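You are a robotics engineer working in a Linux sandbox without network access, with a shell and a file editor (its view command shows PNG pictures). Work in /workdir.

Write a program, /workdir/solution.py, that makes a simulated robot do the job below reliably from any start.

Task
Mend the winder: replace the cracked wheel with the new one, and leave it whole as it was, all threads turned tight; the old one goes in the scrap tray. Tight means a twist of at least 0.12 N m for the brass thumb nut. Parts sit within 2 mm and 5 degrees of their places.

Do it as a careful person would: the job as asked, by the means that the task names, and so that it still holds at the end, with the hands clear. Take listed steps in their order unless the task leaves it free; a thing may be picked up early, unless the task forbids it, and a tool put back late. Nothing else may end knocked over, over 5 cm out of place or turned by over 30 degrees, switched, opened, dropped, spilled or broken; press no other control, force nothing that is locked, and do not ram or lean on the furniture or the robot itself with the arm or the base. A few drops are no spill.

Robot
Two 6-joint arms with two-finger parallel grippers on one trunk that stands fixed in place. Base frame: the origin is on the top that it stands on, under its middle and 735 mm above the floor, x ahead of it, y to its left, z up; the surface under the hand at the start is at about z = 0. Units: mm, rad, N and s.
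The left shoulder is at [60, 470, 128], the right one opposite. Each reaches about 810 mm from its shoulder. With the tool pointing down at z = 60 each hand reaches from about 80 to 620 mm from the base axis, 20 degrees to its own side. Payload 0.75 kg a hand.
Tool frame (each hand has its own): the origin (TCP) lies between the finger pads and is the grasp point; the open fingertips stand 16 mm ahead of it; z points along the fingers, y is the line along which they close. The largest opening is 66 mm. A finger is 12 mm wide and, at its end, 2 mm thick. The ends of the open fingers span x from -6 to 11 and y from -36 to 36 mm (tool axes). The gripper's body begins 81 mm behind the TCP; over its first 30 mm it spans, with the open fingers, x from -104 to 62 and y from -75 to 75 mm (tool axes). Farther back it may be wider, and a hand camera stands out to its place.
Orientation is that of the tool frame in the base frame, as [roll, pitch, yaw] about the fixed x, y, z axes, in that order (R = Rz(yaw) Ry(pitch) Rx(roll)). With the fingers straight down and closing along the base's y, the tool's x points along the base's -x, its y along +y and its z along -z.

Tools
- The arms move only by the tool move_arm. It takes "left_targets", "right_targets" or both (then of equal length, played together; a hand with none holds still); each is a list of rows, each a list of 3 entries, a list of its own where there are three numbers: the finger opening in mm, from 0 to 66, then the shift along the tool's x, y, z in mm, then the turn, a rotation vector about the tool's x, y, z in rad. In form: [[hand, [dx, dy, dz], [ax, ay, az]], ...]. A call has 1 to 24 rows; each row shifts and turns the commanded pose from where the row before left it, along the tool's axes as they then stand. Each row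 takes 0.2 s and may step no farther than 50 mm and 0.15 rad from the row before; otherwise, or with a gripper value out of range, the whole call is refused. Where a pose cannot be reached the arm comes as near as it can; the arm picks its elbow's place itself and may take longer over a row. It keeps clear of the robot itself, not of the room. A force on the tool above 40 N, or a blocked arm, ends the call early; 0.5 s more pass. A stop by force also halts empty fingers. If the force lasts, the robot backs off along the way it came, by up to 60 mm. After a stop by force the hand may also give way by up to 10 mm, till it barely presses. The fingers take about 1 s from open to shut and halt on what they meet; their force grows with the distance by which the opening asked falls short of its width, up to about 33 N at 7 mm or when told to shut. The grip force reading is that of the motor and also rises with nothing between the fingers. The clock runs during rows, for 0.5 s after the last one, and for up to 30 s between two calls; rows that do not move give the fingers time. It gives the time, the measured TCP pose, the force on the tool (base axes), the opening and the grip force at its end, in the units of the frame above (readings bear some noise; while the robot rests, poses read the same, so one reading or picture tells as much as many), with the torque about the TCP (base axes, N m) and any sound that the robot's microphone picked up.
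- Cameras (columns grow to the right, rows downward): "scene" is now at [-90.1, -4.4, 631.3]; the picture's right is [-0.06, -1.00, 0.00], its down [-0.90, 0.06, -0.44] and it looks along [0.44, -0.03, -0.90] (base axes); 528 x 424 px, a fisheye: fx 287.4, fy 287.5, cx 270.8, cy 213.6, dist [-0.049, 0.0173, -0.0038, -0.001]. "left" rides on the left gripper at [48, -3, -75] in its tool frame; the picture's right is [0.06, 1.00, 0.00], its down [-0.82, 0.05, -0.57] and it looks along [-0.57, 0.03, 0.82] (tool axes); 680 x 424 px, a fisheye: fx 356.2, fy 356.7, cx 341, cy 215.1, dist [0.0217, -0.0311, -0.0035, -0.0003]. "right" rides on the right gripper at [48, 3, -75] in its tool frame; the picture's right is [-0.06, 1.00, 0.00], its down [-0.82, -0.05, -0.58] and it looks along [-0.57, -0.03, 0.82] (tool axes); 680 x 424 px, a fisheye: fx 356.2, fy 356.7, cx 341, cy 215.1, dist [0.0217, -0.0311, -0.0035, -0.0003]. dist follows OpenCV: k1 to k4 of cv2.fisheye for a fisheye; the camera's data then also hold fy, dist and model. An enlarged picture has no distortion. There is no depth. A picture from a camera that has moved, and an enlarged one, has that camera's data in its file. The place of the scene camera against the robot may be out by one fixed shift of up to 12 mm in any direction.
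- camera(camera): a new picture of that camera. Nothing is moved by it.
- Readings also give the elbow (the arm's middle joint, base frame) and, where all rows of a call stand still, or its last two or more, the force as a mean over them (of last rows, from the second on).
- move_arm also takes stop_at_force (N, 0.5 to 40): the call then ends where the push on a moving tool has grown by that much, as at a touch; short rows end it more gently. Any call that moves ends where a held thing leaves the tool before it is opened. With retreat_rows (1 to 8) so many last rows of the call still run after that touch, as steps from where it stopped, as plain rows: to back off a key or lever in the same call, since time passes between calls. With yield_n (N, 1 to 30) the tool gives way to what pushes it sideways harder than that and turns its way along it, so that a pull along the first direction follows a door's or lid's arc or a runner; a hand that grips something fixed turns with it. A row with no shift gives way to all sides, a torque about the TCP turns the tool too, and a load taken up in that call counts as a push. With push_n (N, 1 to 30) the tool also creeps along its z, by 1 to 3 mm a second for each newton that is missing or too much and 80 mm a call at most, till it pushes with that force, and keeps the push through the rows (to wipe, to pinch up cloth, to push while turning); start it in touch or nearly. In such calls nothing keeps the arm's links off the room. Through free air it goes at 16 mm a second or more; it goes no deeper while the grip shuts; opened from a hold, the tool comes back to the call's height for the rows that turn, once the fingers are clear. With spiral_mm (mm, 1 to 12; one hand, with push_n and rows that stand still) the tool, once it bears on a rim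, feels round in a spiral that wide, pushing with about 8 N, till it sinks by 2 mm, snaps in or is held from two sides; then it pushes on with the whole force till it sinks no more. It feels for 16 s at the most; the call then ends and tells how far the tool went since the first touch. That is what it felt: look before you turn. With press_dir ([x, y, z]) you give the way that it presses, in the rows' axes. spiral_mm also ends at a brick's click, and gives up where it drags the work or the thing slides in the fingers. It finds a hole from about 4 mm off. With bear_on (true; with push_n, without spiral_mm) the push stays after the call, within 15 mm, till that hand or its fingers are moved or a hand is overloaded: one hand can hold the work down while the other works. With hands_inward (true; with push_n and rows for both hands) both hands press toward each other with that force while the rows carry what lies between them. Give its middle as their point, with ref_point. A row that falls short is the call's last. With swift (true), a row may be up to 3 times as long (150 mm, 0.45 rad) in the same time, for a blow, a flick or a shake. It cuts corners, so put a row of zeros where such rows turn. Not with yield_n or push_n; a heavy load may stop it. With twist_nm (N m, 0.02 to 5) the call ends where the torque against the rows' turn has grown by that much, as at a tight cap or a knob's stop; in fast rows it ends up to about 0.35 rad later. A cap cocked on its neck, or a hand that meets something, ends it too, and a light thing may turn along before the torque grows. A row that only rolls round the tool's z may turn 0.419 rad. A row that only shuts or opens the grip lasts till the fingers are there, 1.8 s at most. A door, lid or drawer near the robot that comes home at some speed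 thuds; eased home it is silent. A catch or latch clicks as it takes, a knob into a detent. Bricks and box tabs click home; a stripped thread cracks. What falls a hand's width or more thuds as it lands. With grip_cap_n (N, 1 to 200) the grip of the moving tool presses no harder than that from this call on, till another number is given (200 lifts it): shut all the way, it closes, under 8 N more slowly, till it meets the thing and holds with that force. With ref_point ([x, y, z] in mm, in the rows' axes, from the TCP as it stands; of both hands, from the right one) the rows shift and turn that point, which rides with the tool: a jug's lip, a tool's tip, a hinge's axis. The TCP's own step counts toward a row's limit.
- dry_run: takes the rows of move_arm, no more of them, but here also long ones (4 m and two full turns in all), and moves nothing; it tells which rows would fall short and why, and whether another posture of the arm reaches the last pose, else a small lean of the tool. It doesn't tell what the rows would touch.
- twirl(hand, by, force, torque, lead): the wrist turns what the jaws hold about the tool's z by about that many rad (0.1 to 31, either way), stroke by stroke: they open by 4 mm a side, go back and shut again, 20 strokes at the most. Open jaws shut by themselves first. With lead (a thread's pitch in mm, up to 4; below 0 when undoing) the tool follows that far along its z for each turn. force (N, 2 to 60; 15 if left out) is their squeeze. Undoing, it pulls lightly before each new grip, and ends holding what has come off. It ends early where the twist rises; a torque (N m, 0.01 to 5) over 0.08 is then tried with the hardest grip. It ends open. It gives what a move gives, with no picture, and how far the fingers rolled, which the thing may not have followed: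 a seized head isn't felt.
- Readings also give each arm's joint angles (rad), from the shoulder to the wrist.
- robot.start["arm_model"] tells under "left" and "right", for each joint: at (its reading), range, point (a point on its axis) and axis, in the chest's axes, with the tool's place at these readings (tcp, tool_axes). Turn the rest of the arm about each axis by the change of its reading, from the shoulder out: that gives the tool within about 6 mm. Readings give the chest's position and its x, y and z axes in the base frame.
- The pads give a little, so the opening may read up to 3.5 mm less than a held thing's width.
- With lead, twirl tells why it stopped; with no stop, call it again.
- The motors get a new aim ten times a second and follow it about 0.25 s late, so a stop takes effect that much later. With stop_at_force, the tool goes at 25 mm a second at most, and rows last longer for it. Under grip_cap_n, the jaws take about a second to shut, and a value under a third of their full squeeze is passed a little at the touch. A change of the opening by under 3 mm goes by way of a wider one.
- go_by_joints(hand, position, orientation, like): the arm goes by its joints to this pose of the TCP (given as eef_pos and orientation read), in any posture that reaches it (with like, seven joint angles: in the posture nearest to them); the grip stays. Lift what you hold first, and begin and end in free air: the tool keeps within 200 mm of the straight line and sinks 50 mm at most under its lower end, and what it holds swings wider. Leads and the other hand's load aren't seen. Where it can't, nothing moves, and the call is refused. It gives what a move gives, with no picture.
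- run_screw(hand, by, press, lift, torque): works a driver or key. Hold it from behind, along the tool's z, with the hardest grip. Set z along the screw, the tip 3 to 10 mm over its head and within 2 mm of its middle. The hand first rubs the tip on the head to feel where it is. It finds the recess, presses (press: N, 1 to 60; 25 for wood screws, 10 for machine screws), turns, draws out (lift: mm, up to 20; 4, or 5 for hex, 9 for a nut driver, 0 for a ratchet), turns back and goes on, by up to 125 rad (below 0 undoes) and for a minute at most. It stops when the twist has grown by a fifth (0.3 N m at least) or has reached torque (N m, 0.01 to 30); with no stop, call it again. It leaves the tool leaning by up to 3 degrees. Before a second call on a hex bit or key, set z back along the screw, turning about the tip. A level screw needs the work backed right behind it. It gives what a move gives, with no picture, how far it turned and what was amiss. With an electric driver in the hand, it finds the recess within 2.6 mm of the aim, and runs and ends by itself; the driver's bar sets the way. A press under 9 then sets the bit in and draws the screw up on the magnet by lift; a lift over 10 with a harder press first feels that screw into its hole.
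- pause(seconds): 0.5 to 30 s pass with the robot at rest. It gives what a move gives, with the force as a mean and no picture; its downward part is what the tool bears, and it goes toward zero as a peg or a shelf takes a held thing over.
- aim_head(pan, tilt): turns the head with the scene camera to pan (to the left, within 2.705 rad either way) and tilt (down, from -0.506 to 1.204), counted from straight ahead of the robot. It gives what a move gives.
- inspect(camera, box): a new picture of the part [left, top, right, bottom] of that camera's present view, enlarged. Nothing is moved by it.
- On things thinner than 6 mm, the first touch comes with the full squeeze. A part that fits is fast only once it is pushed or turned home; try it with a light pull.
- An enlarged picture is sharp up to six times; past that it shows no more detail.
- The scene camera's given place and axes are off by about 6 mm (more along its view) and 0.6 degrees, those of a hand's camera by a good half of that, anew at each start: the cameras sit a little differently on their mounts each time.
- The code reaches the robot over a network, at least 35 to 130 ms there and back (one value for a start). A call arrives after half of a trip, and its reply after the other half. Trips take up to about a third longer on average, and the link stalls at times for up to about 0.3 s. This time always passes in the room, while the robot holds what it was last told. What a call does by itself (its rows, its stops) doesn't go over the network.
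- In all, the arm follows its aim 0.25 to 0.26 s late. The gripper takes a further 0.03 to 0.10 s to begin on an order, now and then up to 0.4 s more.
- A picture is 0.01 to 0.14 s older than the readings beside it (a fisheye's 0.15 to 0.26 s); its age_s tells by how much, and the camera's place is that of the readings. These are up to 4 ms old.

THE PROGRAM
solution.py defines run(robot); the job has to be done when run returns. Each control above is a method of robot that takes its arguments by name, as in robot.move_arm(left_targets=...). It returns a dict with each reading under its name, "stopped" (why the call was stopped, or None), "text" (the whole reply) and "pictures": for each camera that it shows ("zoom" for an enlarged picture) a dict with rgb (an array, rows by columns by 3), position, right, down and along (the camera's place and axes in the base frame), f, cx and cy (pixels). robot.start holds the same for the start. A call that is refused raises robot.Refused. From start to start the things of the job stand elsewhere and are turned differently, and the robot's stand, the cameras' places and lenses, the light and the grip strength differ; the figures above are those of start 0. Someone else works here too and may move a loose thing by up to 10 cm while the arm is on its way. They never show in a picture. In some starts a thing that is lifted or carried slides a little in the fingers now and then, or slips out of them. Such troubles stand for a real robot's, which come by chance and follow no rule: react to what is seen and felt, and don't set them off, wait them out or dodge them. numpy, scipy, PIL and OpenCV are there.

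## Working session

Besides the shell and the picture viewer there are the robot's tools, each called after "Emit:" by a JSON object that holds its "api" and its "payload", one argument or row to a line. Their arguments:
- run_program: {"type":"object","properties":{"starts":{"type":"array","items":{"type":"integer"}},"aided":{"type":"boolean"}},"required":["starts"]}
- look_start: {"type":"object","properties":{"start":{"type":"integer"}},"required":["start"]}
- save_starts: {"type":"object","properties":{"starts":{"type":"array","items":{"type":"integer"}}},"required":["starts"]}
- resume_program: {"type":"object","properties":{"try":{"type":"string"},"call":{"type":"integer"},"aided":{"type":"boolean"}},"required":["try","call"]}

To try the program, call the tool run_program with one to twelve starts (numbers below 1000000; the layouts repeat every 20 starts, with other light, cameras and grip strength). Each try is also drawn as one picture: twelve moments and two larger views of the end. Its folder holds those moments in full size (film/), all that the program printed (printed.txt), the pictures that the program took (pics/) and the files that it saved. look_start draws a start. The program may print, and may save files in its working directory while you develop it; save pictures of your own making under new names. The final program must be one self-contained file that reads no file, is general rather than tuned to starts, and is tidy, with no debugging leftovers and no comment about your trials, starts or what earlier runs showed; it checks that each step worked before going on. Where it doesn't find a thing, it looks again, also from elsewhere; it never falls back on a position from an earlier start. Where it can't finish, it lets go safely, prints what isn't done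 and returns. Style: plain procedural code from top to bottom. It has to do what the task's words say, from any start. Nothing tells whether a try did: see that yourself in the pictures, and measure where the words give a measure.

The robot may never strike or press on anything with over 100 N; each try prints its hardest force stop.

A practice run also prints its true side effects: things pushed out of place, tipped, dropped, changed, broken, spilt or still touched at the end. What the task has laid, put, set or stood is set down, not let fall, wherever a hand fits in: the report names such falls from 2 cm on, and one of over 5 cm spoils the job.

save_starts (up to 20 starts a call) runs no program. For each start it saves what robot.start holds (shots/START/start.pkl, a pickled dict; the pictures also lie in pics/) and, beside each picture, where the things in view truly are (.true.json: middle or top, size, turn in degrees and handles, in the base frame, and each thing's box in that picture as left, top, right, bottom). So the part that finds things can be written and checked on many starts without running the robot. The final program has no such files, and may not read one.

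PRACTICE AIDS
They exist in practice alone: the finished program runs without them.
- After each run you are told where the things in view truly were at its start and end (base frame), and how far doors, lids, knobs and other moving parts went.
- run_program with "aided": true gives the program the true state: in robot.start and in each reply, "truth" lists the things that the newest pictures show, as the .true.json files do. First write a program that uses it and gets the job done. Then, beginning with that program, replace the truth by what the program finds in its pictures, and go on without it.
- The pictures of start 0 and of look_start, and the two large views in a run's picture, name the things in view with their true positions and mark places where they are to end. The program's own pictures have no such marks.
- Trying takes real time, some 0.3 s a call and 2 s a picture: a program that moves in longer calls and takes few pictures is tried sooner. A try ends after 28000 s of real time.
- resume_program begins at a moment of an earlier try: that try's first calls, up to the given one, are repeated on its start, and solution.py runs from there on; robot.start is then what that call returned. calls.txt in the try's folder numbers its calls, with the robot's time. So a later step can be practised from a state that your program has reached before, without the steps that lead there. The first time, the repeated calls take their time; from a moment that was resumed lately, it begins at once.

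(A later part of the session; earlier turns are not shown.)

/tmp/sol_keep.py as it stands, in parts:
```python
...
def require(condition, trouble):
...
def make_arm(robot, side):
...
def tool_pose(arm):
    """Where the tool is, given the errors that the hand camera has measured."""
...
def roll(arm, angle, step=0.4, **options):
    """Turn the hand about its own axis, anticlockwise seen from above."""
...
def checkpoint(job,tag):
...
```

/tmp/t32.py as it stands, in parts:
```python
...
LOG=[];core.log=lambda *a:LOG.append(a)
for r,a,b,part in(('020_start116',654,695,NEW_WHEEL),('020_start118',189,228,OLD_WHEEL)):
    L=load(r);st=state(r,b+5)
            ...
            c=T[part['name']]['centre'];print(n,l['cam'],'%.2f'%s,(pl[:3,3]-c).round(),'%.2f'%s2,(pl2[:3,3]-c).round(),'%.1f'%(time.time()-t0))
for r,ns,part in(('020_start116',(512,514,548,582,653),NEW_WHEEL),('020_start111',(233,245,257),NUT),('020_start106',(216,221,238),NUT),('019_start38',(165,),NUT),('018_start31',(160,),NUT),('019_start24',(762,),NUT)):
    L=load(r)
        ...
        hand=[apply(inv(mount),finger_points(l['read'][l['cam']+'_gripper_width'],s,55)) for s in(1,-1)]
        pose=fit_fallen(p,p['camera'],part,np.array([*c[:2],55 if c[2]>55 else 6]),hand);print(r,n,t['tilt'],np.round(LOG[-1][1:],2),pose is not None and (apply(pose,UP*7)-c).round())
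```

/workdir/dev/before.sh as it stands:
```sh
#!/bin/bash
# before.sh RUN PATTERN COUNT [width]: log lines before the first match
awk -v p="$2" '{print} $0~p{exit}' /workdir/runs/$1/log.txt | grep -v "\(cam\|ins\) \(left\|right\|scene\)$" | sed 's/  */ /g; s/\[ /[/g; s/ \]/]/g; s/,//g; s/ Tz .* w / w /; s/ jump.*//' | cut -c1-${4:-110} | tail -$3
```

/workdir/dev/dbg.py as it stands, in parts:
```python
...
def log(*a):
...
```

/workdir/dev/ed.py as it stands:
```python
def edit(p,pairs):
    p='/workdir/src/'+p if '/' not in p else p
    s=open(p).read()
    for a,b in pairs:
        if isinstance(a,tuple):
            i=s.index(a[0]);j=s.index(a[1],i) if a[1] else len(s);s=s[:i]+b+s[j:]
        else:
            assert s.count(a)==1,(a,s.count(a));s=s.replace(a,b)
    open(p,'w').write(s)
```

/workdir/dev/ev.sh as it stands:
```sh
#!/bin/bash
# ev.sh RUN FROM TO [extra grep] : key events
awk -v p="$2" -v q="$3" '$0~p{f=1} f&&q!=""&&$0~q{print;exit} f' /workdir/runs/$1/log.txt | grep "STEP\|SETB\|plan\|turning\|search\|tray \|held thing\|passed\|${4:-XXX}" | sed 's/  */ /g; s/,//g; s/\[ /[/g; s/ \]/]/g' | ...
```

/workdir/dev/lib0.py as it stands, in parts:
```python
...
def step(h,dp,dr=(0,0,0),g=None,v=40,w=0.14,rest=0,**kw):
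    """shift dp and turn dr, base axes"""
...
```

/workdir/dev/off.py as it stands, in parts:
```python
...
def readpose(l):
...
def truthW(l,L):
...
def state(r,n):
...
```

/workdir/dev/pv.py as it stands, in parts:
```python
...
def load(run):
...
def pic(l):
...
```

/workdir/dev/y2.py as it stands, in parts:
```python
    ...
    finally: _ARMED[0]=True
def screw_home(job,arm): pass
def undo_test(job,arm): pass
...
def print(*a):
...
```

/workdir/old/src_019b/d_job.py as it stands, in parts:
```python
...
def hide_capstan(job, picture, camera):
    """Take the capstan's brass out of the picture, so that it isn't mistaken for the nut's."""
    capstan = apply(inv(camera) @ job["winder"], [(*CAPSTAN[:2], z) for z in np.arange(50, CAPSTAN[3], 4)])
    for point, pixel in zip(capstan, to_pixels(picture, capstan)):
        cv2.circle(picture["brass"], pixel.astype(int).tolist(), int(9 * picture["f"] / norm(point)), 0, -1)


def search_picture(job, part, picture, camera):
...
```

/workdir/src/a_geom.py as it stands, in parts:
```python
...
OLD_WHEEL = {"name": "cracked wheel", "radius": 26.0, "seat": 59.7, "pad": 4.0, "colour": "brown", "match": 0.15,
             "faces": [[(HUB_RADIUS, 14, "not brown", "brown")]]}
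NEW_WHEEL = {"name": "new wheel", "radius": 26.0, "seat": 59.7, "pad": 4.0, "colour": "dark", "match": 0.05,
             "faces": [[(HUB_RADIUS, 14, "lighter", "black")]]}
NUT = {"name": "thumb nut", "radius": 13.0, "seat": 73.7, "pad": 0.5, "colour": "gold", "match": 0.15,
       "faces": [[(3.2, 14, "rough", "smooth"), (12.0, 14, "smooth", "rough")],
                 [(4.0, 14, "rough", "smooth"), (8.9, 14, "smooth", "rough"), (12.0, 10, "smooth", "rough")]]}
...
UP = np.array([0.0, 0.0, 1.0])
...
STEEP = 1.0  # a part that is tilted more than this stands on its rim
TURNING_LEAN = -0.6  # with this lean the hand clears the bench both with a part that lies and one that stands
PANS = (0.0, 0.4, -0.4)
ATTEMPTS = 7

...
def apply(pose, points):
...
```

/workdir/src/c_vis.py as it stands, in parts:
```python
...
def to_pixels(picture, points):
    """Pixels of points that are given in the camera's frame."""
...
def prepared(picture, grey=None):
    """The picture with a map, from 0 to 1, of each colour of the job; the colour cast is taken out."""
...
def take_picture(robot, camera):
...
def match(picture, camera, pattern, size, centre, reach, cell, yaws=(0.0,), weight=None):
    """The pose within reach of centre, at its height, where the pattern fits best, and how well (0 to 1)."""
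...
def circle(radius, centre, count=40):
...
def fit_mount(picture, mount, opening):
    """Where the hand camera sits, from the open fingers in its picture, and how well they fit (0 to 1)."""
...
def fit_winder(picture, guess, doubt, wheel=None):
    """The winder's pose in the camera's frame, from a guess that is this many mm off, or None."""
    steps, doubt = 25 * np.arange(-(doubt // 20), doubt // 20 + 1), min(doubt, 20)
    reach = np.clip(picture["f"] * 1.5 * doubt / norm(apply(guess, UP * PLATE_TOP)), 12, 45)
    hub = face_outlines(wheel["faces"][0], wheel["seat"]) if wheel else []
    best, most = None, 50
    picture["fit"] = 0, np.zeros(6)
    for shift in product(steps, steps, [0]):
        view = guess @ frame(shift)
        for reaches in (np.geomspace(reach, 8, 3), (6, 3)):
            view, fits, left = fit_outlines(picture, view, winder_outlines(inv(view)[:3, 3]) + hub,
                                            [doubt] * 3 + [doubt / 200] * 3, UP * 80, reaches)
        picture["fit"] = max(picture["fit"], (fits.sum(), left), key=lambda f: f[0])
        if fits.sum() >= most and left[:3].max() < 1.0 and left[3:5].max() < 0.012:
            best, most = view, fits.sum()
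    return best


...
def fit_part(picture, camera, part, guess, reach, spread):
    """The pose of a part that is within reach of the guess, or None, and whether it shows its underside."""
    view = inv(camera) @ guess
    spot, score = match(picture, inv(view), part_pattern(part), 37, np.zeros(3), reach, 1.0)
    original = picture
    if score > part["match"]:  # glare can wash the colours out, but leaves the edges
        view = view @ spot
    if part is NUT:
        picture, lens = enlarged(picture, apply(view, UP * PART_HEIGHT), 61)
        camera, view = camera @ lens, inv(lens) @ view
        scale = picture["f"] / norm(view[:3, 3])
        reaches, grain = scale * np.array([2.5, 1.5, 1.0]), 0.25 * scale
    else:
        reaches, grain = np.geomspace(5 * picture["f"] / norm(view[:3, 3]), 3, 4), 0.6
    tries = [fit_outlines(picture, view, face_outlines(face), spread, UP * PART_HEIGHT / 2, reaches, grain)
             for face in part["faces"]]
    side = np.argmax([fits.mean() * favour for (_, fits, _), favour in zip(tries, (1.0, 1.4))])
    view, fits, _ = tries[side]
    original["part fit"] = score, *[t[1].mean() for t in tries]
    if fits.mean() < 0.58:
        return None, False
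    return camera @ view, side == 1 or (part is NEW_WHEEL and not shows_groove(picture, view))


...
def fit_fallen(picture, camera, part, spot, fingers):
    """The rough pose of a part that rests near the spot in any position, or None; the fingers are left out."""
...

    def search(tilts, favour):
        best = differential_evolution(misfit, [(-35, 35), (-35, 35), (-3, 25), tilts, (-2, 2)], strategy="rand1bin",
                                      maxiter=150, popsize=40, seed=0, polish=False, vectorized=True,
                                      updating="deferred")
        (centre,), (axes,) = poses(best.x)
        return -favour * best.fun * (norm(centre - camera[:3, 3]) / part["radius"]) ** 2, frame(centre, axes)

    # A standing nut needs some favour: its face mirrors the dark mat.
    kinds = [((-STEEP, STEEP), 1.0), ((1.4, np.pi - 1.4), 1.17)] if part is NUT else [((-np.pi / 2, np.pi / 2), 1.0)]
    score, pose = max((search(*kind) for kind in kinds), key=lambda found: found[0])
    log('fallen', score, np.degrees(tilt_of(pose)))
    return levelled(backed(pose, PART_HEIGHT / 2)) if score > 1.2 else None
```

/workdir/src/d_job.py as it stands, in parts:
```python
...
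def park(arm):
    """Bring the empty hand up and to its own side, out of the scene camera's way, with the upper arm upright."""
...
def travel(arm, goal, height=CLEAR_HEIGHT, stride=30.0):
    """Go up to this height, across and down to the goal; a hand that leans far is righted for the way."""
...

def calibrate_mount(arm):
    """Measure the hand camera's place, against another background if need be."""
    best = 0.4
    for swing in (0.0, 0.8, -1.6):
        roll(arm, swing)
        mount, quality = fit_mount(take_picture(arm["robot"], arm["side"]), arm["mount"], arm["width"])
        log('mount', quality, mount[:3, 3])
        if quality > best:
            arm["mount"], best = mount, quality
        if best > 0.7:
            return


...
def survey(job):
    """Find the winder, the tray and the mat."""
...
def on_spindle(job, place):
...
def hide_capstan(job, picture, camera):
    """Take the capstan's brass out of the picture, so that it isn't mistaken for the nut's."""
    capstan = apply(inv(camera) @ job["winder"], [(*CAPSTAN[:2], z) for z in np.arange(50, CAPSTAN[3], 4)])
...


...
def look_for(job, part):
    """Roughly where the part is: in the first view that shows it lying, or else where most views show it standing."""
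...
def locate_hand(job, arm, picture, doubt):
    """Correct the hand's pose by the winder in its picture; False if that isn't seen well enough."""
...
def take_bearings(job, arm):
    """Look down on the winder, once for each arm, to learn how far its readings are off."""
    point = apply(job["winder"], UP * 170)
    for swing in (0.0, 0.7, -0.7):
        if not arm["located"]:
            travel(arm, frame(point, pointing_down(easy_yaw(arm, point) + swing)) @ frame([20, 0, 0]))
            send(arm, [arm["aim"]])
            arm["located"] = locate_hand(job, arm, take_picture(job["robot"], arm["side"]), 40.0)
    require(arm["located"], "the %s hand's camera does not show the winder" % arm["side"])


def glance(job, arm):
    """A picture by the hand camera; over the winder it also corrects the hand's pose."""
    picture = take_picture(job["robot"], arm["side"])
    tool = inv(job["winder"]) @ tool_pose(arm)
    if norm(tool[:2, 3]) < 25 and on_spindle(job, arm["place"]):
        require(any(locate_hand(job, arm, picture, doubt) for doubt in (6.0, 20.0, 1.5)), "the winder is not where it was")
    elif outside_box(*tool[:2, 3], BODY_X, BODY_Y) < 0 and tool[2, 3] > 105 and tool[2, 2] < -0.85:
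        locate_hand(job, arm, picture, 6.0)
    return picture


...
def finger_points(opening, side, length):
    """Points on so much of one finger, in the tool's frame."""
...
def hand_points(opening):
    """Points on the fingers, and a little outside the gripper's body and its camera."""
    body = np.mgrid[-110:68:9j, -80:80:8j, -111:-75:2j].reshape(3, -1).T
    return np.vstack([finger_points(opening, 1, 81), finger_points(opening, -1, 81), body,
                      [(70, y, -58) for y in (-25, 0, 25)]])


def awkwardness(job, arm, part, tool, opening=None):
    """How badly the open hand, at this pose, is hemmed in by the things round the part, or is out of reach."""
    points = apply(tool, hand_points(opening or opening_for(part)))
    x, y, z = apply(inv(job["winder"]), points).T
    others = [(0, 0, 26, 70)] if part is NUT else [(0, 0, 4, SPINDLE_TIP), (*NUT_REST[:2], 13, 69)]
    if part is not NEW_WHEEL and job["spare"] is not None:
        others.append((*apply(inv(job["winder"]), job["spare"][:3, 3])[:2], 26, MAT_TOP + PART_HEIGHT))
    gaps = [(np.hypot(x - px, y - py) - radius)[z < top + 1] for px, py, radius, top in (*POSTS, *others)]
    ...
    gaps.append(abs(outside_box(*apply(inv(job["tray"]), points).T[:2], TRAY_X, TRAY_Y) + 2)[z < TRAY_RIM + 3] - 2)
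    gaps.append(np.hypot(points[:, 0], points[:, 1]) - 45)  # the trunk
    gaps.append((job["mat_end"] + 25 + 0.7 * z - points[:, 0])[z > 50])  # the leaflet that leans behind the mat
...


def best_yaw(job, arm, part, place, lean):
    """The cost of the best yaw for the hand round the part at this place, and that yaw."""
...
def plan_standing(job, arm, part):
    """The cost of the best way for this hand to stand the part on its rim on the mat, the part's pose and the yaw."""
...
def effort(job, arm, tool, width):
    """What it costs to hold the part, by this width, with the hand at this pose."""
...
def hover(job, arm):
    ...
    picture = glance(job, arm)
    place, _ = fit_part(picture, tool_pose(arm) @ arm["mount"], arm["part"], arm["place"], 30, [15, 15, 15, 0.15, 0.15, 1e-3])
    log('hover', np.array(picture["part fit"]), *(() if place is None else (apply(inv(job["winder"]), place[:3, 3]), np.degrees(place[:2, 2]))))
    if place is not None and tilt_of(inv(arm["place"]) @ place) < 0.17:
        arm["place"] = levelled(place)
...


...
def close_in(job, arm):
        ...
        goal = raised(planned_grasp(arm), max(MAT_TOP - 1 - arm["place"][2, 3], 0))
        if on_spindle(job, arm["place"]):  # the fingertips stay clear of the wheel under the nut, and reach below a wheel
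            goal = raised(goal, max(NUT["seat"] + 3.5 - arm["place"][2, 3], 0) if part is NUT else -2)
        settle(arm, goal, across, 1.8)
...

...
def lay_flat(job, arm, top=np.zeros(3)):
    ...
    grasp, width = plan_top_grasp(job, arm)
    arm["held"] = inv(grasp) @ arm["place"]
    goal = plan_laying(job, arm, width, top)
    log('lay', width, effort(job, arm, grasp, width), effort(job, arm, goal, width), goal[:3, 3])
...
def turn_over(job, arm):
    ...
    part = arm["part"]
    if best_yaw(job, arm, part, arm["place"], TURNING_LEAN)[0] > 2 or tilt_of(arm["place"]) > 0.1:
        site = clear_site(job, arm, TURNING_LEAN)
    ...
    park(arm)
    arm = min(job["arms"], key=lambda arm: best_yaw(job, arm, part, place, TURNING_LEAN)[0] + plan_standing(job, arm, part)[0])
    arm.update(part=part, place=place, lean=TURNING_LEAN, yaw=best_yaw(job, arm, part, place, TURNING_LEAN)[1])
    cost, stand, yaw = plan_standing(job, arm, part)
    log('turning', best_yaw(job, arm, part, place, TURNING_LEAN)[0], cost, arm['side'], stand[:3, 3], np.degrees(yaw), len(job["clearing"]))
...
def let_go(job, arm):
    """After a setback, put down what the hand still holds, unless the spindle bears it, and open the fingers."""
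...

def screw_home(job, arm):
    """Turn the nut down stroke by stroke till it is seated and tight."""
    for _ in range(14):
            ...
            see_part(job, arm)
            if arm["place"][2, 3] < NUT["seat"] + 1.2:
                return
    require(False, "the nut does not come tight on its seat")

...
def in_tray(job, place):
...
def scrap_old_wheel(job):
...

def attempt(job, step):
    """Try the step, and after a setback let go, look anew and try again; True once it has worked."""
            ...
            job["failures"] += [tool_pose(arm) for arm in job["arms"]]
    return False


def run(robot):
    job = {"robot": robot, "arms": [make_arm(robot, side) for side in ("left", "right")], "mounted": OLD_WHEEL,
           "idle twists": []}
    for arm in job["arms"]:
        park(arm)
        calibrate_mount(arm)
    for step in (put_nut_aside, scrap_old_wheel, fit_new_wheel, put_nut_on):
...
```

View /workdir/pics/a.png

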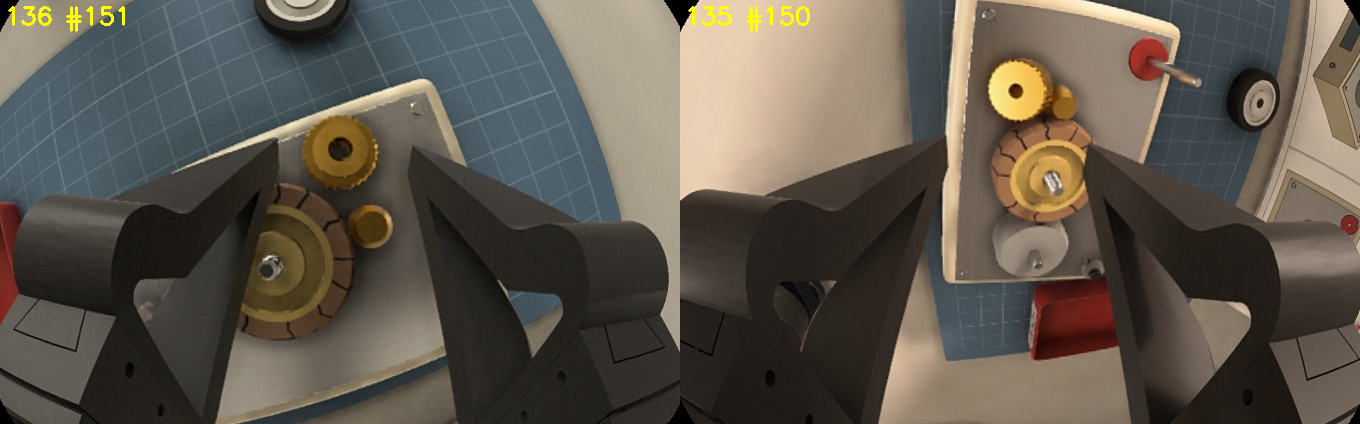

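```bash
cd /workdir && python - <<'E'
import sys;sys.path.insert(0,'dev')
from ed import edit
edit('b_arm.py',[('''            return False
    return True


def set_grip''','''            return False
        if any("out of reach" in name for name in arm["reply"]):  # the rows after the one that fell short were dropped
            arm["aim"] = arm["read"]
            require(norm(aims[-1] - arm["read"]) < 60, "the %s hand cannot get there" % arm["side"])
            break
    return True


def set_grip''')])
edit('d_job.py',[('''    for (point, pixel), colour in product(zip(capstan, to_pixels(picture, capstan)), ("brass", "gold")):
        cv2.circle(picture[colour], pixel.astype(int).tolist(), int(9 * picture["f"] / norm(point)), 0, -1)
''','''    for point, pixel in zip(capstan, to_pixels(picture, capstan)):
        for colour, value in (("brass", 0), ("gold", 0.35)):
            cv2.circle(picture[colour], pixel.astype(int).tolist(), int(9 * picture["f"] / norm(point)), value, -1)
'''),
('''    others = [(0, 0, 26, 70)] if part is NUT else [(0, 0, 4, SPINDLE_TIP), (*NUT_REST[:2], 13, 69)]
''','''    others = [] if part is NUT else [(*NUT_REST[:2], NUT["radius"], PLATE_TOP + PART_HEIGHT)]
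    if norm(tool[:2, 3] - job["winder"][:2, 3]) > 15:
        others += [(0, 0, 4, SPINDLE_TIP)] + [(0, 0, NEW_WHEEL["radius"], NUT["seat"] + 3)] * (part is NUT)
'''),
('''    return np.vstack([finger_points(opening, 1, 81), finger_points(opening, -1, 81), body,
''','''    wrist = np.mgrid[-40:40:2j, -40:40:2j, -240:-160:3j].reshape(3, -1).T
    return np.vstack([finger_points(opening, 1, 81), finger_points(opening, -1, 81), body, wrist,
'''),
("a little outside the gripper's body and its camera.","a little outside the gripper's body, its camera and the wrist."),
("points[:, 1]) - 45)  # the trunk","points[:, 1]) - 60)  # the trunk"),
("TURNING_LEAN)[0] > 2 or","TURNING_LEAN)[0] > 0.8 or"),
])
edit('c_vis.py',[("[((-STEEP, STEEP), 1.0), ((1.4, np.pi - 1.4), 1.17)]","[((-STEEP, STEEP), 2.0), ((1.4, np.pi - 1.4), 2.25)]"),
("    # A standing nut needs some favour: its face mirrors the dark mat.\n","    # The nut needs some favour, as it glares, and more when it stands, as its face then mirrors the dark mat.\n")])
E
sed -i "s/^for r,a,b,part in((/for r,a,b,part in () and ((/; s/for r,ns,part in(/for r,ns,part in(('021_start135',(148,150),NUT),('021_start122',(736,748,760),NUT),/; s/('020_start116',(512,514,548,582,653),NEW_WHEEL),//; s/        pose=fit_fallen(p,p\['camera'\]/        _,cw,W,_=camW(l,L);cam=p['camera'] if cw is None else W@cw;hide_capstan({'winder':W},p,cam)\n        pose=fit_fallen(p,cam/" /tmp/t32.py; python /tmp/t32.py
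```

```text
021_start135 148 35 [11.4  20.84] [-14.  -8.  -0.]
021_start135 150 35 [ 9.16 18.93] [ 1. -1. -2.]
021_start122 736 90 [ 1.74 95.86] [  0. -11.  -1.]
021_start122 748 90 [ 2.41 99.6 ] [  0. -14.  -2.]
021_start122 760 90 [ 2.49 99.65] [  1. -14.  -2.]
020_start111 233 90 [ 4.37 81.  ] [-3. -2. -2.]
020_start111 245 90 [ 3.4  93.59] [-4. -2. -2.]
020_start111 257 90 [ 3.91 99.78] [-4. -2. -2.]
020_start106 216 90 [ 6.02 80.3 ] [ 1. -2. -2.]
020_start106 221 90 [ 6.   90.26] [-4.  2. -3.]
020_start106 238 90 [ 6.18 89.75] [-3.  2. -3.]
019_start38 165 34 [10.37  6.2 ] [-2.  0. -2.]
018_start31 160 90 [ 6.87 85.94] [-6.  0. -2.]
019_start24 762 90 [ 4.13 99.71] [ -6. -11.  -2.]
```

```bash
cd /workdir && python - <<'E'
import sys;sys.path.insert(0,'dev')
from ed import edit
edit('c_vis.py',[("[((-STEEP, STEEP), 2.0), ((1.4, np.pi - 1.4), 2.25)]","[((-STEEP, STEEP), 2.7), ((1.4, np.pi - 1.4), 3.0)]"),
("if score > 1.2 else None","if score > 1.45 else None"),
('picture["fit"] = 0, np.zeros(6)','picture["fit"] = 0, np.zeros(6)  #dbg'),
('key=lambda f: f[0])','key=lambda f: f[0])  #dbg'),
('    original = picture\n','    original = picture  #dbg\n'),
('for t in tries]\n','for t in tries]  #dbg\n'),
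])
edit('d_job.py',[
('''def calibrate_mount(arm):
    """Measure the hand camera's place, against another background if need be."""
    best = 0.4
    for swing in (0.0, 0.8, -1.6):
        roll(arm, swing)
        mount, quality = fit_mount(take_picture(arm["robot"], arm["side"]), arm["mount"], arm["width"])
        log('mount', quality, mount[:3, 3])
        if quality > best:
            arm["mount"], best = mount, quality
        if best > 0.7:
            return
''','''def calibrate_mounts(job):
    """Measure each hand camera's place, against another background if need be."""
    for arm in job["arms"]:
        best = 0.4
        for swing in (0.0, 0.8, -1.6):
            roll(arm, swing)
            mount, quality = fit_mount(take_picture(job["robot"], arm["side"]), arm["mount"], arm["width"])
            log('mount', quality, mount[:3, 3])
            if quality > best:
                arm["mount"], best = mount, quality
            if best > 0.7:
                break
'''),
('''    """Look down on the winder, once for each arm, to learn how far its readings are off."""''','''    """Unless it is known, look down on the winder to learn how far the arm's readings are off."""'''),
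('''        if not arm["located"]:
            travel(''','''        if not arm["located"]:
            arm.update(shift=np.zeros(3), offsets=np.zeros(6))
            travel('''),
('''        require(any(locate_hand(job, arm, picture, doubt) for doubt in (6.0, 20.0, 1.5)), "the winder is not where it was")
''','''        found = any(locate_hand(job, arm, picture, doubt) for doubt in (6.0, 20.0, 1.5))
        require(found, "the winder is not where it was")
'''),
('''    place, _ = fit_part(picture, tool_pose(arm) @ arm["mount"], arm["part"], arm["place"], 30, [15, 15, 15, 0.15, 0.15, 1e-3])
''','''    place, _ = fit_part(picture, tool_pose(arm) @ arm["mount"], arm["part"], arm["place"], 30,
                        [15, 15, 15, 0.15, 0.15, 1e-3])
'''),
('''        if on_spindle(job, arm["place"]):  # the fingertips stay clear of the wheel under the nut, and reach below a wheel
''','''        if on_spindle(job, arm["place"]):  # the fingertips keep off the wheel under the nut, and reach below a wheel
'''),
('''    arm = min(job["arms"], key=lambda arm: best_yaw(job, arm, part, place, TURNING_LEAN)[0] + plan_standing(job, arm, part)[0])
''','''    arm = min(job["arms"], key=lambda arm: best_yaw(job, arm, part, place, TURNING_LEAN)[0]
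              + plan_standing(job, arm, part)[0])
'''),
('''    arm["held"] = inv(grasp) @ arm["place"]
''','''    require(effort(job, arm, grasp, width) < 6, "the fingers have no room round the %s" % part["name"])
    arm["held"] = inv(grasp) @ arm["place"]
'''),
(('def attempt(',None),'''def check_tray(job):
    if not in_tray(job, look_for(job, OLD_WHEEL)):
        scrap_old_wheel(job)


def attempt(job, step):
    """Try the step, and after a setback let go, look anew and try again; True once it has worked."""
    job["failures"] = []
    for setbacks in range(ATTEMPTS):
        job["setbacks"] = setbacks
        try:
            for arm in job["arms"]:
                let_go(job, arm)
                if setbacks % 3 == 2:
                    arm["located"] = False
            checkpoint(job, 'STEP ' + step.__name__)
            survey(job)
            step(job)
            return True
        except (RuntimeError, ValueError, job["robot"].Refused) as trouble:
            print("Setback:", trouble)
            log('SETBACK', trouble)
            job["failures"] += [tool_pose(arm) for arm in job["arms"]]
    return False


def run(robot):
    job = {"robot": robot, "arms": [make_arm(robot, side) for side in ("left", "right")], "mounted": OLD_WHEEL,
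           "idle twists": []}
    steps = [(calibrate_mounts, "find the winder and the scrap tray"),
             (put_nut_aside, "take the thumb nut off"),
             (scrap_old_wheel, "lay the cracked wheel in the scrap tray"),
             (fit_new_wheel, "seat the new wheel"),
             (put_nut_on, "put the thumb nut back and turn it tight"),
             (check_tray, "check the scrap tray")]
    while steps and attempt(job, steps[0][0]):
        steps.pop(0)
    for _, words in steps:
        print("Not done:", words)
    for arm in job["arms"]:
        for _ in range(2):
            try:
                let_go(job, arm)
                park(arm)
            except (RuntimeError, ValueError, robot.Refused) as trouble:
                print("The %s hand is not clear yet: %s" % (arm["side"], trouble))
    if not steps:
        print("The winder is mended, its nut tight with about %.2f N m." % job["twist"])
'''),
('''            if arm["place"][2, 3] < NUT["seat"] + 1.2:
                return
''','''            if arm["place"][2, 3] < NUT["seat"] + 1.2:
                return twist
'''),
('''till it is seated and tight."""''','''till it is seated and tight; returns the twist."""'''),
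('    screw_home(job, arm)\n    undo','    job["twist"] = screw_home(job, arm)\n    undo'),
])
edit('a_geom.py',[("ATTEMPTS = 7","ATTEMPTS = 9")])
E
sed -i 's/def screw_home(job,arm): pass/def screw_home(job,arm): return 0/' dev/y2.py
cat > dev/final.sh <<'E'
#!/bin/bash
cd /workdir; cat src/[a-d]_*.py | grep -v '^ *\(log\|checkpoint\|undo_test\)(\|#dbg$' > solution.py; python -m py_compile solution.py && rm -rf __pycache__
awk 'length>120{print "long", NR}' solution.py; python -m pyflakes solution.py 2>/dev/null; wc -l solution.py; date
E
chmod +x dev/final.sh; dev/final.sh; dev/mk.sh
cat > /tmp/t34.py <<'E'
import sys,re;sys.path[:0]=['/workdir/dev','/tmp']
from off import *
LOG=[];core.log=lambda *a:LOG.append(a)
for run in sorted(glob.glob('/workdir/runs/01[78]*')+glob.glob('/workdir/runs/019*')+glob.glob('/workdir/runs/02[01]*')):
    r=os.path.basename(run);L=load(r);name=None
    for line in open(run+'/log.txt'):
        m=re.match(r'\s+#(\d+) cam',line)
        if m:n=int(m[1])
        if line.startswith('search'): name=line.split()[1]
        if line.startswith('hover') and line.count('[')==1 and name=='new':
            l=L[n];W,T=truthW(l,L);tp=readpose(l);spot=apply(tp,[4,0,100]);d=norm((spot-T['new wheel']['centre'])[:2])
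            if d>35:
                st=state(r,n);p=prepared(pic(l));mount=[a for a in st['arms'] if a['side']==l['cam']][0]['mount']
                hand=[apply(inv(mount),finger_points(l['read'][l['cam']+'_gripper_width'],s,55)) for s in(1,-1)]
                spot[2]=6 if spot[2]<35 else 55;pose=fit_fallen(p,p['camera'],NEW_WHEEL,spot,hand);print(r,n,'%.0f'%d,np.round(LOG[-1][1:],2),pose is not None and (apply(pose,UP*7)-T['new wheel']['centre']).round())
E
python /tmp/t34.py
```

```text
1428 solution.py
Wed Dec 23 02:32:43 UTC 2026
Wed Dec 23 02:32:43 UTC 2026
```

Emit:
{"api": "run_program", "payload": {
  "starts": [140,141,142,143,145,147,148,150,151,154,156,159],
  "aided": true
}}

```text
start 140: the program ran to its end; ended at 491 s after 416 calls; force stops 0; side effects: none; picture: runs/023_start140/film.png
truly, at the start (base frame, mm): bench winder middle [283.0, 26.0, 51.0], turned -97.0 degrees; new wheel middle [173.0, 24.0, 13.0], turned 79.0 degrees; brass thumb nut middle [275.0, 32.0, 81.0], turned -97.0 degrees; cracked wheel middle [275.0, 32.0, 66.0], turned -97.0 degrees; scrap top [333.0, 209.0, 10.0], turned -169.0 degrees; scrap tray middle [333.0, 209.0, 18.0], turned -169.0 degrees; winder project board middle [251.0, 50.0, 3.0], turned -91.0 degrees; winder leaflet middle [528.0, 83.0, 133.0], turned -87.0 degrees
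truly, at the end (base frame, mm): bench winder middle [281.0, 28.0, 51.0], turned -99.0 degrees; new wheel middle [274.0, 34.0, 66.0], turned 146.0 degrees; brass thumb nut middle [274.0, 34.0, 81.0], turned -79.0 degrees; cracked wheel middle [338.0, 209.0, 17.0], turned -47.0 degrees; scrap top [333.0, 209.0, 10.0], turned -169.0 degrees; scrap tray middle [333.0, 209.0, 18.0], turned -169.0 degrees; winder leaflet middle [528.0, 83.0, 133.0], turned -87.0 degrees; winder project board middle [251.0, 50.0, 3.0], turned -91.0 degrees
Setback: the new wheel is not where it was expected
Setback: the fingers have no room round the thumb nut
The winder is mended, its nut tight with about 0.25 N m.

start 141: the program ran to its end; ended at 451 s after 406 calls; force stops 0; side effects: none; picture: runs/023_start141/film.png
truly, at the start (base frame, mm): bench winder middle [276.0, 3.0, 51.0], turned -83.0 degrees; new wheel middle [136.0, 209.0, 13.0], turned -126.0 degrees; brass thumb nut middle [268.0, 7.0, 81.0], turned -83.0 degrees; cracked wheel middle [268.0, 7.0, 66.0], turned -83.0 degrees; scrap top [227.0, -182.0, 10.0], turned -91.0 degrees; scrap tray middle [227.0, -182.0, 18.0], turned -91.0 degrees; winder leaflet middle [486.0, -12.0, 133.0], turned -89.0 degrees; winder project board middle [224.0, -6.0, 3.0], turned -91.0 degrees
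truly, at the end (base frame, mm): bench winder middle [274.0, 8.0, 51.0], turned -82.0 degrees; new wheel middle [265.0, 12.0, 66.0], turned -118.0 degrees; brass thumb nut middle [265.0, 12.0, 81.0], turned -41.0 degrees; cracked wheel middle [222.0, -181.0, 17.0], turned -40.0 degrees; scrap top [226.0, -182.0, 10.0], turned -91.0 degrees; scrap tray middle [226.0, -182.0, 18.0], turned -91.0 degrees; winder leaflet middle [486.0, -12.0, 133.0], turned -89.0 degrees; winder project board middle [224.0, -6.0, 3.0], turned -91.0 degrees
The winder is mended, its nut tight with about 0.34 N m.

start 142: the program ran to its end; ended at 461 s after 397 calls; force stops 0; side effects: none; picture: runs/023_start142/film.png
truly, at the start (base frame, mm): bench winder middle [218.0, -11.0, 51.0], turned -118.0 degrees; new wheel middle [195.0, 179.0, 13.0], turned -36.0 degrees; brass thumb nut middle [214.0, -3.0, 81.0], turned -118.0 degrees; cracked wheel middle [214.0, -3.0, 66.0], turned -118.0 degrees; scrap top [240.0, -197.0, 10.0], turned -97.0 degrees; scrap tray middle [240.0, -197.0, 18.0], turned -97.0 degrees; winder project board middle [255.0, -23.0, 3.0], turned -97.0 degrees; winder leaflet middle [543.0, -78.0, 133.0], turned -90.0 degrees
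truly, at the end (base frame, mm): bench winder middle [215.0, -1.0, 51.0], turned -124.0 degrees; new wheel middle [211.0, 8.0, 66.0], turned -60.0 degrees; brass thumb nut middle [211.0, 8.0, 81.0], turned 173.0 degrees; cracked wheel middle [235.0, -195.0, 17.0], turned -76.0 degrees; scrap top [239.0, -198.0, 10.0], turned -97.0 degrees; scrap tray middle [239.0, -198.0, 18.0], turned -97.0 degrees; winder leaflet middle [543.0, -78.0, 133.0], turned -90.0 degrees; winder project board middle [254.0, -23.0, 3.0], turned -97.0 degrees
The winder is mended, its nut tight with about 0.32 N m.

start 143: the program ran to its end; ended at 462 s after 397 calls; force stops 0; side effects: none; picture: runs/023_start143/film.png
truly, at the start (base frame, mm): bench winder middle [186.0, 9.0, 51.0], turned -71.0 degrees; new wheel middle [171.0, 191.0, 13.0], turned 50.0 degrees; brass thumb nut middle [177.0, 11.0, 81.0], turned -71.0 degrees; cracked wheel middle [177.0, 11.0, 66.0], turned -71.0 degrees; scrap top [209.0, -172.0, 10.0], turned -90.0 degrees; winder leaflet middle [474.0, -80.0, 133.0], turned -86.0 degrees; scrap tray middle [209.0, -172.0, 18.0], turned -90.0 degrees; winder project board middle [205.0, 3.0, 3.0], turned -90.0 degrees
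truly, at the end (base frame, mm): bench winder middle [183.0, 13.0, 51.0], turned -72.0 degrees; new wheel middle [174.0, 16.0, 66.0], turned 40.0 degrees; brass thumb nut middle [174.0, 16.0, 81.0], turned 167.0 degrees; cracked wheel middle [206.0, -171.0, 17.0], turned -34.0 degrees; scrap top [209.0, -173.0, 10.0], turned -90.0 degrees; winder leaflet middle [474.0, -80.0, 133.0], turned -86.0 degrees; scrap tray middle [209.0, -173.0, 18.0], turned -90.0 degrees; winder project board middle [205.0, 3.0, 3.0], turned -90.0 degrees
The winder is mended, its nut tight with about 0.24 N m.

start 145: the program ran to its end; ended at 660 s after 571 calls; force stops 0; side effects: none; picture: runs/023_start145/film.png
truly, at the start (base frame, mm): bench winder middle [280.0, -15.0, 51.0], turned -75.0 degrees; new wheel middle [317.0, 186.0, 13.0], turned 75.0 degrees; brass thumb nut middle [271.0, -12.0, 81.0], turned -75.0 degrees; cracked wheel middle [271.0, -12.0, 66.0], turned -75.0 degrees; scrap top [295.0, -182.0, 10.0], turned -92.0 degrees; scrap tray middle [295.0, -182.0, 18.0], turned -92.0 degrees; winder project board middle [297.0, -7.0, 3.0], turned -92.0 degrees; winder leaflet middle [584.0, 9.0, 133.0], turned -87.0 degrees
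truly, at the end (base frame, mm): bench winder middle [276.0, -18.0, 51.0], turned -74.0 degrees; new wheel middle [267.0, -15.0, 66.0], turned 58.0 degrees; brass thumb nut middle [267.0, -15.0, 81.0], turned 178.0 degrees; cracked wheel middle [296.0, -180.0, 17.0], turned -36.0 degrees; scrap top [295.0, -182.0, 10.0], turned -92.0 degrees; scrap tray middle [295.0, -182.0, 18.0], turned -92.0 degrees; winder project board middle [296.0, -7.0, 3.0], turned -92.0 degrees; winder leaflet middle [584.0, 9.0, 133.0], turned -87.0 degrees
Setback: stopped in row 3 (left hand): the held thing left the tool; the commanded pose is now the measured one
The winder is mended, its nut tight with about 0.26 N m.

start 147: the program ran to its end; ended at 434 s after 386 calls; force stops 0; side effects: none; picture: runs/023_start147/film.png
truly, at the start (base frame, mm): bench winder middle [231.0, 87.0, 51.0], turned -88.0 degrees; new wheel middle [344.0, 93.0, 13.0], turned -100.0 degrees; brass thumb nut middle [222.0, 91.0, 81.0], turned -88.0 degrees; cracked wheel middle [222.0, 91.0, 66.0], turned -88.0 degrees; scrap top [281.0, -96.0, 10.0], turned -84.0 degrees; scrap tray middle [281.0, -96.0, 18.0], turned -84.0 degrees; winder leaflet middle [539.0, 64.0, 133.0], turned -89.0 degrees; winder project board middle [257.0, 77.0, 3.0], turned -84.0 degrees
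truly, at the end (base frame, mm): bench winder middle [227.0, 93.0, 51.0], turned -90.0 degrees; new wheel middle [218.0, 98.0, 66.0], turned -151.0 degrees; brass thumb nut middle [219.0, 98.0, 81.0], turned -74.0 degrees; cracked wheel middle [277.0, -96.0, 17.0], turned -80.0 degrees; scrap top [281.0, -95.0, 10.0], turned -83.0 degrees; scrap tray middle [281.0, -95.0, 18.0], turned -83.0 degrees; winder project board middle [256.0, 78.0, 3.0], turned -84.0 degrees; winder leaflet middle [539.0, 64.0, 133.0], turned -89.0 degrees
Setback: the new wheel is not where it was expected
The winder is mended, its nut tight with about 0.26 N m.

start 148: the program ran to its end; ended at 442 s after 391 calls; force stops 0; side effects: none; picture: runs/023_start148/film.png
truly, at the start (base frame, mm): bench winder middle [211.0, 18.0, 51.0], turned -97.0 degrees; new wheel middle [336.0, -24.0, 13.0], turned 28.0 degrees; brass thumb nut middle [204.0, 24.0, 81.0], turned -97.0 degrees; cracked wheel middle [204.0, 24.0, 66.0], turned -97.0 degrees; scrap top [245.0, -133.0, 10.0], turned -95.0 degrees; scrap tray middle [245.0, -133.0, 18.0], turned -95.0 degrees; winder leaflet middle [534.0, 19.0, 133.0], turned -90.0 degrees; winder project board middle [256.0, 41.0, 3.0], turned -95.0 degrees
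truly, at the end (base frame, mm): bench winder middle [207.0, 23.0, 51.0], turned -101.0 degrees; new wheel middle [200.0, 29.0, 66.0], turned 13.0 degrees; brass thumb nut middle [200.0, 29.0, 81.0], turned -106.0 degrees; cracked wheel middle [249.0, -132.0, 17.0], turned -55.0 degrees; scrap top [245.0, -133.0, 10.0], turned -95.0 degrees; scrap tray middle [245.0, -133.0, 18.0], turned -95.0 degrees; winder project board middle [256.0, 42.0, 3.0], turned -95.0 degrees; winder leaflet middle [534.0, 19.0, 133.0], turned -90.0 degrees
The winder is mended, its nut tight with about 0.21 N m.

start 150: the program ran to its end; ended at 459 s after 415 calls; force stops 0; side effects: none; picture: runs/023_start150/film.png
truly, at the start (base frame, mm): bench winder middle [302.0, -51.0, 51.0], turned -129.0 degrees; new wheel middle [254.0, 155.0, 13.0], turned -159.0 degrees; brass thumb nut middle [299.0, -42.0, 81.0], turned -129.0 degrees; cracked wheel middle [299.0, -42.0, 66.0], turned -129.0 degrees; scrap top [328.0, -235.0, 10.0], turned -88.0 degrees; scrap tray middle [328.0, -235.0, 18.0], turned -88.0 degrees; winder project board middle [316.0, -61.0, 3.0], turned -88.0 degrees; winder leaflet middle [594.0, -95.0, 133.0], turned -90.0 degrees
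truly, at the end (base frame, mm): bench winder middle [294.0, -53.0, 51.0], turned -124.0 degrees; new wheel middle [290.0, -45.0, 66.0], turned -36.0 degrees; brass thumb nut middle [290.0, -45.0, 81.0], turned -109.0 degrees; cracked wheel middle [322.0, -234.0, 17.0], turned -77.0 degrees; scrap top [328.0, -236.0, 10.0], turned -88.0 degrees; scrap tray middle [328.0, -236.0, 18.0], turned -88.0 degrees; winder project board middle [315.0, -61.0, 3.0], turned -88.0 degrees; winder leaflet middle [594.0, -95.0, 133.0], turned -90.0 degrees
The winder is mended, its nut tight with about 0.21 N m.

start 151: the program ran to its end; ended at 450 s after 406 calls; force stops 0; side effects: none; picture: runs/023_start151/film.png
truly, at the start (base frame, mm): bench winder middle [274.0, 69.0, 51.0], turned -108.0 degrees; new wheel middle [353.0, 243.0, 13.0], turned 169.0 degrees; brass thumb nut middle [268.0, 76.0, 81.0], turned -108.0 degrees; cracked wheel middle [268.0, 76.0, 66.0], turned -108.0 degrees; scrap top [317.0, -108.0, 10.0], turned -89.0 degrees; scrap tray middle [317.0, -108.0, 18.0], turned -89.0 degrees; winder project board middle [308.0, 67.0, 3.0], turned -89.0 degrees; winder leaflet middle [589.0, 82.0, 133.0], turned -93.0 degrees
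truly, at the end (base frame, mm): bench winder middle [266.0, 73.0, 51.0], turned -113.0 degrees; new wheel middle [261.0, 81.0, 66.0], turned 122.0 degrees; brass thumb nut middle [261.0, 81.0, 81.0], turned 169.0 degrees; cracked wheel middle [314.0, -106.0, 17.0], turned -62.0 degrees; scrap top [316.0, -108.0, 10.0], turned -89.0 degrees; scrap tray middle [316.0, -108.0, 18.0], turned -89.0 degrees; winder project board middle [308.0, 68.0, 3.0], turned -89.0 degrees; winder leaflet middle [589.0, 82.0, 133.0], turned -93.0 degrees
The winder is mended, its nut tight with about 0.25 N m.

start 154: the program ran to its end; ended at 507 s after 423 calls; force stops 0; side effects: none; picture: runs/023_start154/film.png
truly, at the start (base frame, mm): bench winder middle [230.0, -58.0, 51.0], turned -91.0 degrees; new wheel middle [212.0, 134.0, 13.0], turned 148.0 degrees; brass thumb nut middle [222.0, -53.0, 81.0], turned -91.0 degrees; cracked wheel middle [222.0, -53.0, 66.0], turned -91.0 degrees; scrap top [370.0, -35.0, 10.0], turned 82.0 degrees; scrap tray middle [370.0, -35.0, 18.0], turned 82.0 degrees; winder project board middle [278.0, -75.0, 3.0], turned -89.0 degrees; winder leaflet middle [562.0, -111.0, 133.0], turned -93.0 degrees
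truly, at the end (base frame, mm): bench winder middle [227.0, -62.0, 51.0], turned -89.0 degrees; new wheel middle [218.0, -58.0, 66.0], turned 135.0 degrees; brass thumb nut middle [218.0, -58.0, 81.0], turned -113.0 degrees; cracked wheel middle [360.0, -31.0, 17.0], turned -47.0 degrees; scrap top [370.0, -35.0, 10.0], turned 82.0 degrees; winder leaflet middle [562.0, -111.0, 133.0], turned -93.0 degrees; winder project board middle [278.0, -75.0, 3.0], turned -89.0 degrees; scrap tray middle [370.0, -35.0, 18.0], turned 82.0 degrees
Setback: the new wheel is not where it was expected
The winder is mended, its nut tight with about 0.32 N m.

start 156: the program ran to its end; ended at 488 s after 445 calls; force stops 0; side effects: none; picture: runs/023_start156/film.png
truly, at the start (base frame, mm): bench winder middle [368.0, 63.0, 51.0], turned -97.0 degrees; new wheel middle [244.0, 132.0, 13.0], turned -73.0 degrees; brass thumb nut middle [360.0, 69.0, 81.0], turned -97.0 degrees; cracked wheel middle [360.0, 69.0, 66.0], turned -97.0 degrees; scrap top [301.0, -146.0, 10.0], turned -95.0 degrees; scrap tray middle [301.0, -146.0, 18.0], turned -95.0 degrees; winder project board middle [312.0, 29.0, 3.0], turned -95.0 degrees; winder leaflet middle [597.0, -4.0, 133.0], turned -90.0 degrees
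truly, at the end (base frame, mm): bench winder middle [361.0, 67.0, 51.0], turned -99.0 degrees; new wheel middle [354.0, 74.0, 66.0], turned -62.0 degrees; brass thumb nut middle [354.0, 74.0, 81.0], turned -89.0 degrees; cracked wheel middle [300.0, -127.0, 17.0], turned -75.0 degrees; scrap top [301.0, -143.0, 10.0], turned -95.0 degrees; scrap tray middle [301.0, -143.0, 18.0], turned -95.0 degrees; winder project board middle [312.0, 30.0, 3.0], turned -95.0 degrees; winder leaflet middle [597.0, -4.0, 133.0], turned -90.0 degrees
Setback: the new wheel is not where it was expected
The winder is mended, its nut tight with about 0.37 N m.

start 159: the program ran to its end; ended at 505 s after 462 calls; force stops 0; side effects: none; picture: runs/023_start159/film.png
truly, at the start (base frame, mm): bench winder middle [236.0, -10.0, 51.0], turned -86.0 degrees; new wheel middle [198.0, 214.0, 12.0], turned 170.0 degrees; brass thumb nut middle [228.0, -6.0, 81.0], turned -86.0 degrees; cracked wheel middle [228.0, -6.0, 66.0], turned -86.0 degrees; scrap top [229.0, -212.0, 10.0], turned -93.0 degrees; scrap tray middle [229.0, -212.0, 18.0], turned -93.0 degrees; winder leaflet middle [520.0, 46.0, 133.0], turned -90.0 degrees; winder project board middle [234.0, -37.0, 3.0], turned -93.0 degrees
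truly, at the end (base frame, mm): bench winder middle [232.0, -8.0, 51.0], turned -82.0 degrees; new wheel middle [224.0, -4.0, 66.0], turned 159.0 degrees; brass thumb nut middle [224.0, -4.0, 81.0], turned -36.0 degrees; cracked wheel middle [226.0, -216.0, 17.0], turned -38.0 degrees; scrap top [231.0, -211.0, 10.0], turned -94.0 degrees; scrap tray middle [231.0, -211.0, 18.0], turned -94.0 degrees; winder leaflet middle [520.0, 46.0, 133.0], turned -90.0 degrees; winder project board middle [234.0, -37.0, 3.0], turned -93.0 degrees
Setback: stopped in row 1 (left hand): the held thing left the tool; the commanded pose is now the measured one
The winder is mended, its nut tight with about 0.20 N m.
```

```bash
cd /workdir; cp -r src old/src_023; for r in runs/023*; do echo -n "${r##*start}: "; grep "^twist" $r/log.txt | awk '{printf "%s ",$2}'; grep -B1 "^twist" $r/log.txt | tail -2 | head -1 | sed 's/.* Tz/Tz/' | tr '\n' ' '; grep "^see thu" $r/log.txt | tail -1 | cut -c8-; done; dev/before.sh 023_start140 'no room' 12 120; dev/ev.sh 023_start156 'STEP scrap' 'STEP fit' 'held\|cracked(' 130; python dev/drops.py 023 | grep "#"
```

```text
140: 0 0.25 Tz 0.35 w 24.40 27.20    [0.95 0.98 0.43] [ 0.55 -0.09 73.63] [-0.53 -0.42]
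141: 0 0.34 Tz 0.44 w 24.50 28.00    [0.94 0.98 0.44] [ 0.26  0.04 73.59] [-0.06 -0.34]
142: 0 0.32 Tz 0.40 w 24.40 29.70    [0.94 0.99 0.44] [ 0.27  0.09 74.01] [-0.39  0.03]
143: 0 0.24 Tz 0.34 w 24.30 27.00    [0.96 0.98 0.43] [ 0.36 -0.46 73.77] [-0.55 -0.36]
145: 0 0 0 0.07 0.12 0.12 0.12 0 0.26 Tz 0.35 w 24.60 23.60    [0.95 0.98 0.4 ] [-0.06 -0.58 73.82] [-0.37  0.15]
147: 0 0.26 Tz 0.36 w 24.60 22.70    [0.95 0.99 0.42] [ 0.35  0.49 73.95] [ 0.13 -0.13]
148: 0 0.21 Tz 0.32 w 24.10 32.50    [0.95 1.   0.44] [ 0.37  0.06 73.69] [-0.31  0.38]
150: 0 0.21 Tz 0.29 w 24.40 26.70    [0.91 1.   0.45] [-0.52 -0.11 74.1 ] [0.14 0.03]
151: 0 0.25 Tz 0.37 w 24.60 27.00    [0.94 1.   0.44] [ 0.05  0.57 73.91] [ 0.16 -0.61]
154: 0 0.12 0.12 0.12 0.12 0.17 0.32 Tz 0.38 w 20.50 26.30    [0.92 0.99 0.43] [ 0.02  0.84 73.14] [-0.07 -0.37]
156: 0 0.37 Tz 0.44 w 24.30 28.20    [0.93 0.99 0.44] [ 0.6   0.47 73.87] [ 0.37 -0.4 ]
159: 0 0.17 0.17 0.20 0.20 0.20 0.20 Tz 0.30 w 24.00 31.90    [0.92 0.97 0.44] [ 0.09  0.59 73.88] [0.03 0.15]
 #244 286.10 5r g64 [5.3 -1.7 -59.9] L [275.5 33.8 160.6] F [1.3 0.0 -2.3] w 63.70 0.10 
 #245 290.20 17r g66 [-115.9 204.6 -79.9] L [357.3 279.8 230.1] F [4.2 -2.4 -0.2] w 63.70 0.00 
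 #246 291.00 1r g66 [0. 0. 0.] L [357.2 279.8 230.1] F [4.6 -2.2 -0.1] w 63.70 0.10 
 #247 292.10 aim_head R {'pan': 0.0 'tilt': 1.1} [357.5 -293.3 221.8] F [-0.6 -0.9 -0.3] w 66.00 0.10 
survey 0.13 0.54 [276. 36.] -98.73 [336. 213.]
search new wheel 1 0.46 [276. 34. 62.7]
search thumb nut 1 0.55 [264. 98. 58.]
plan 0.50 left 0.00 119.28
 #250 298.10 13r g40 [-65.5 -195.4 103.] L [255.8 96.4 143.6] F [-2.8 5.2 -1.2] w 39.60 0.10 
 loc 204 0.4/4 tcp [-59.5 -23.1 137.9] tilt [-0.9 0.6] yaw -143
hover [0.8 0.92 0.39] [-58.48 -17.07 51.58] [-1.13 0.26]
SETBACK the fingers have no room round the thumb nut
CHECKPOINT 144 STEP scrap_old_wheel
search new wheel 1 0.53 [240. 132. 6.]
search cracked wheel 1 0.77 [354. 70. 62.7]
plan 0.98 right 0.30 -118.56
 #166 cam right cracked(360 69 73 -97 0)
held [0.98 1.] [5.25 -0.18 17.59] [-17.07 0.63] at [-0.12 0.2 68.62]
 #170 cam right cracked(298 -150 106 -73 2)
tray 0.35 [0. 24. 0.]
 #172 cam right cracked(301 -130 44 -75 1)
tray 0.31 [2. -2. 0.]
 #173 cam right cracked(300 -130 44 -75 1)
held [0.97 1.] [5.32 -0.18 17.63] [-17.07 0.63] at [201.97 -31.98 39.34]
 #175 cam right cracked(300 -128 42 -75 2)
held [0.97 1.] [5.32 -0.16 17.62] [-17.08 0.59] at [199.6 -32.56 37.37]
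 #187 cam scene cracked(300 -127 17 -75 0) scrap(301 -143 18 -95 0)
search new wheel 1 0.52 [240. 132. 6.]
search cracked wheel 1 0.58 [302. -130. 6.]
CHECKPOINT 188 STEP fit_new_wheel
   #270 thu [-56, -63, 13] t180: TURN EDGE [tray]
   #281 thu [-60, -16, 62] t0: [tray]
```

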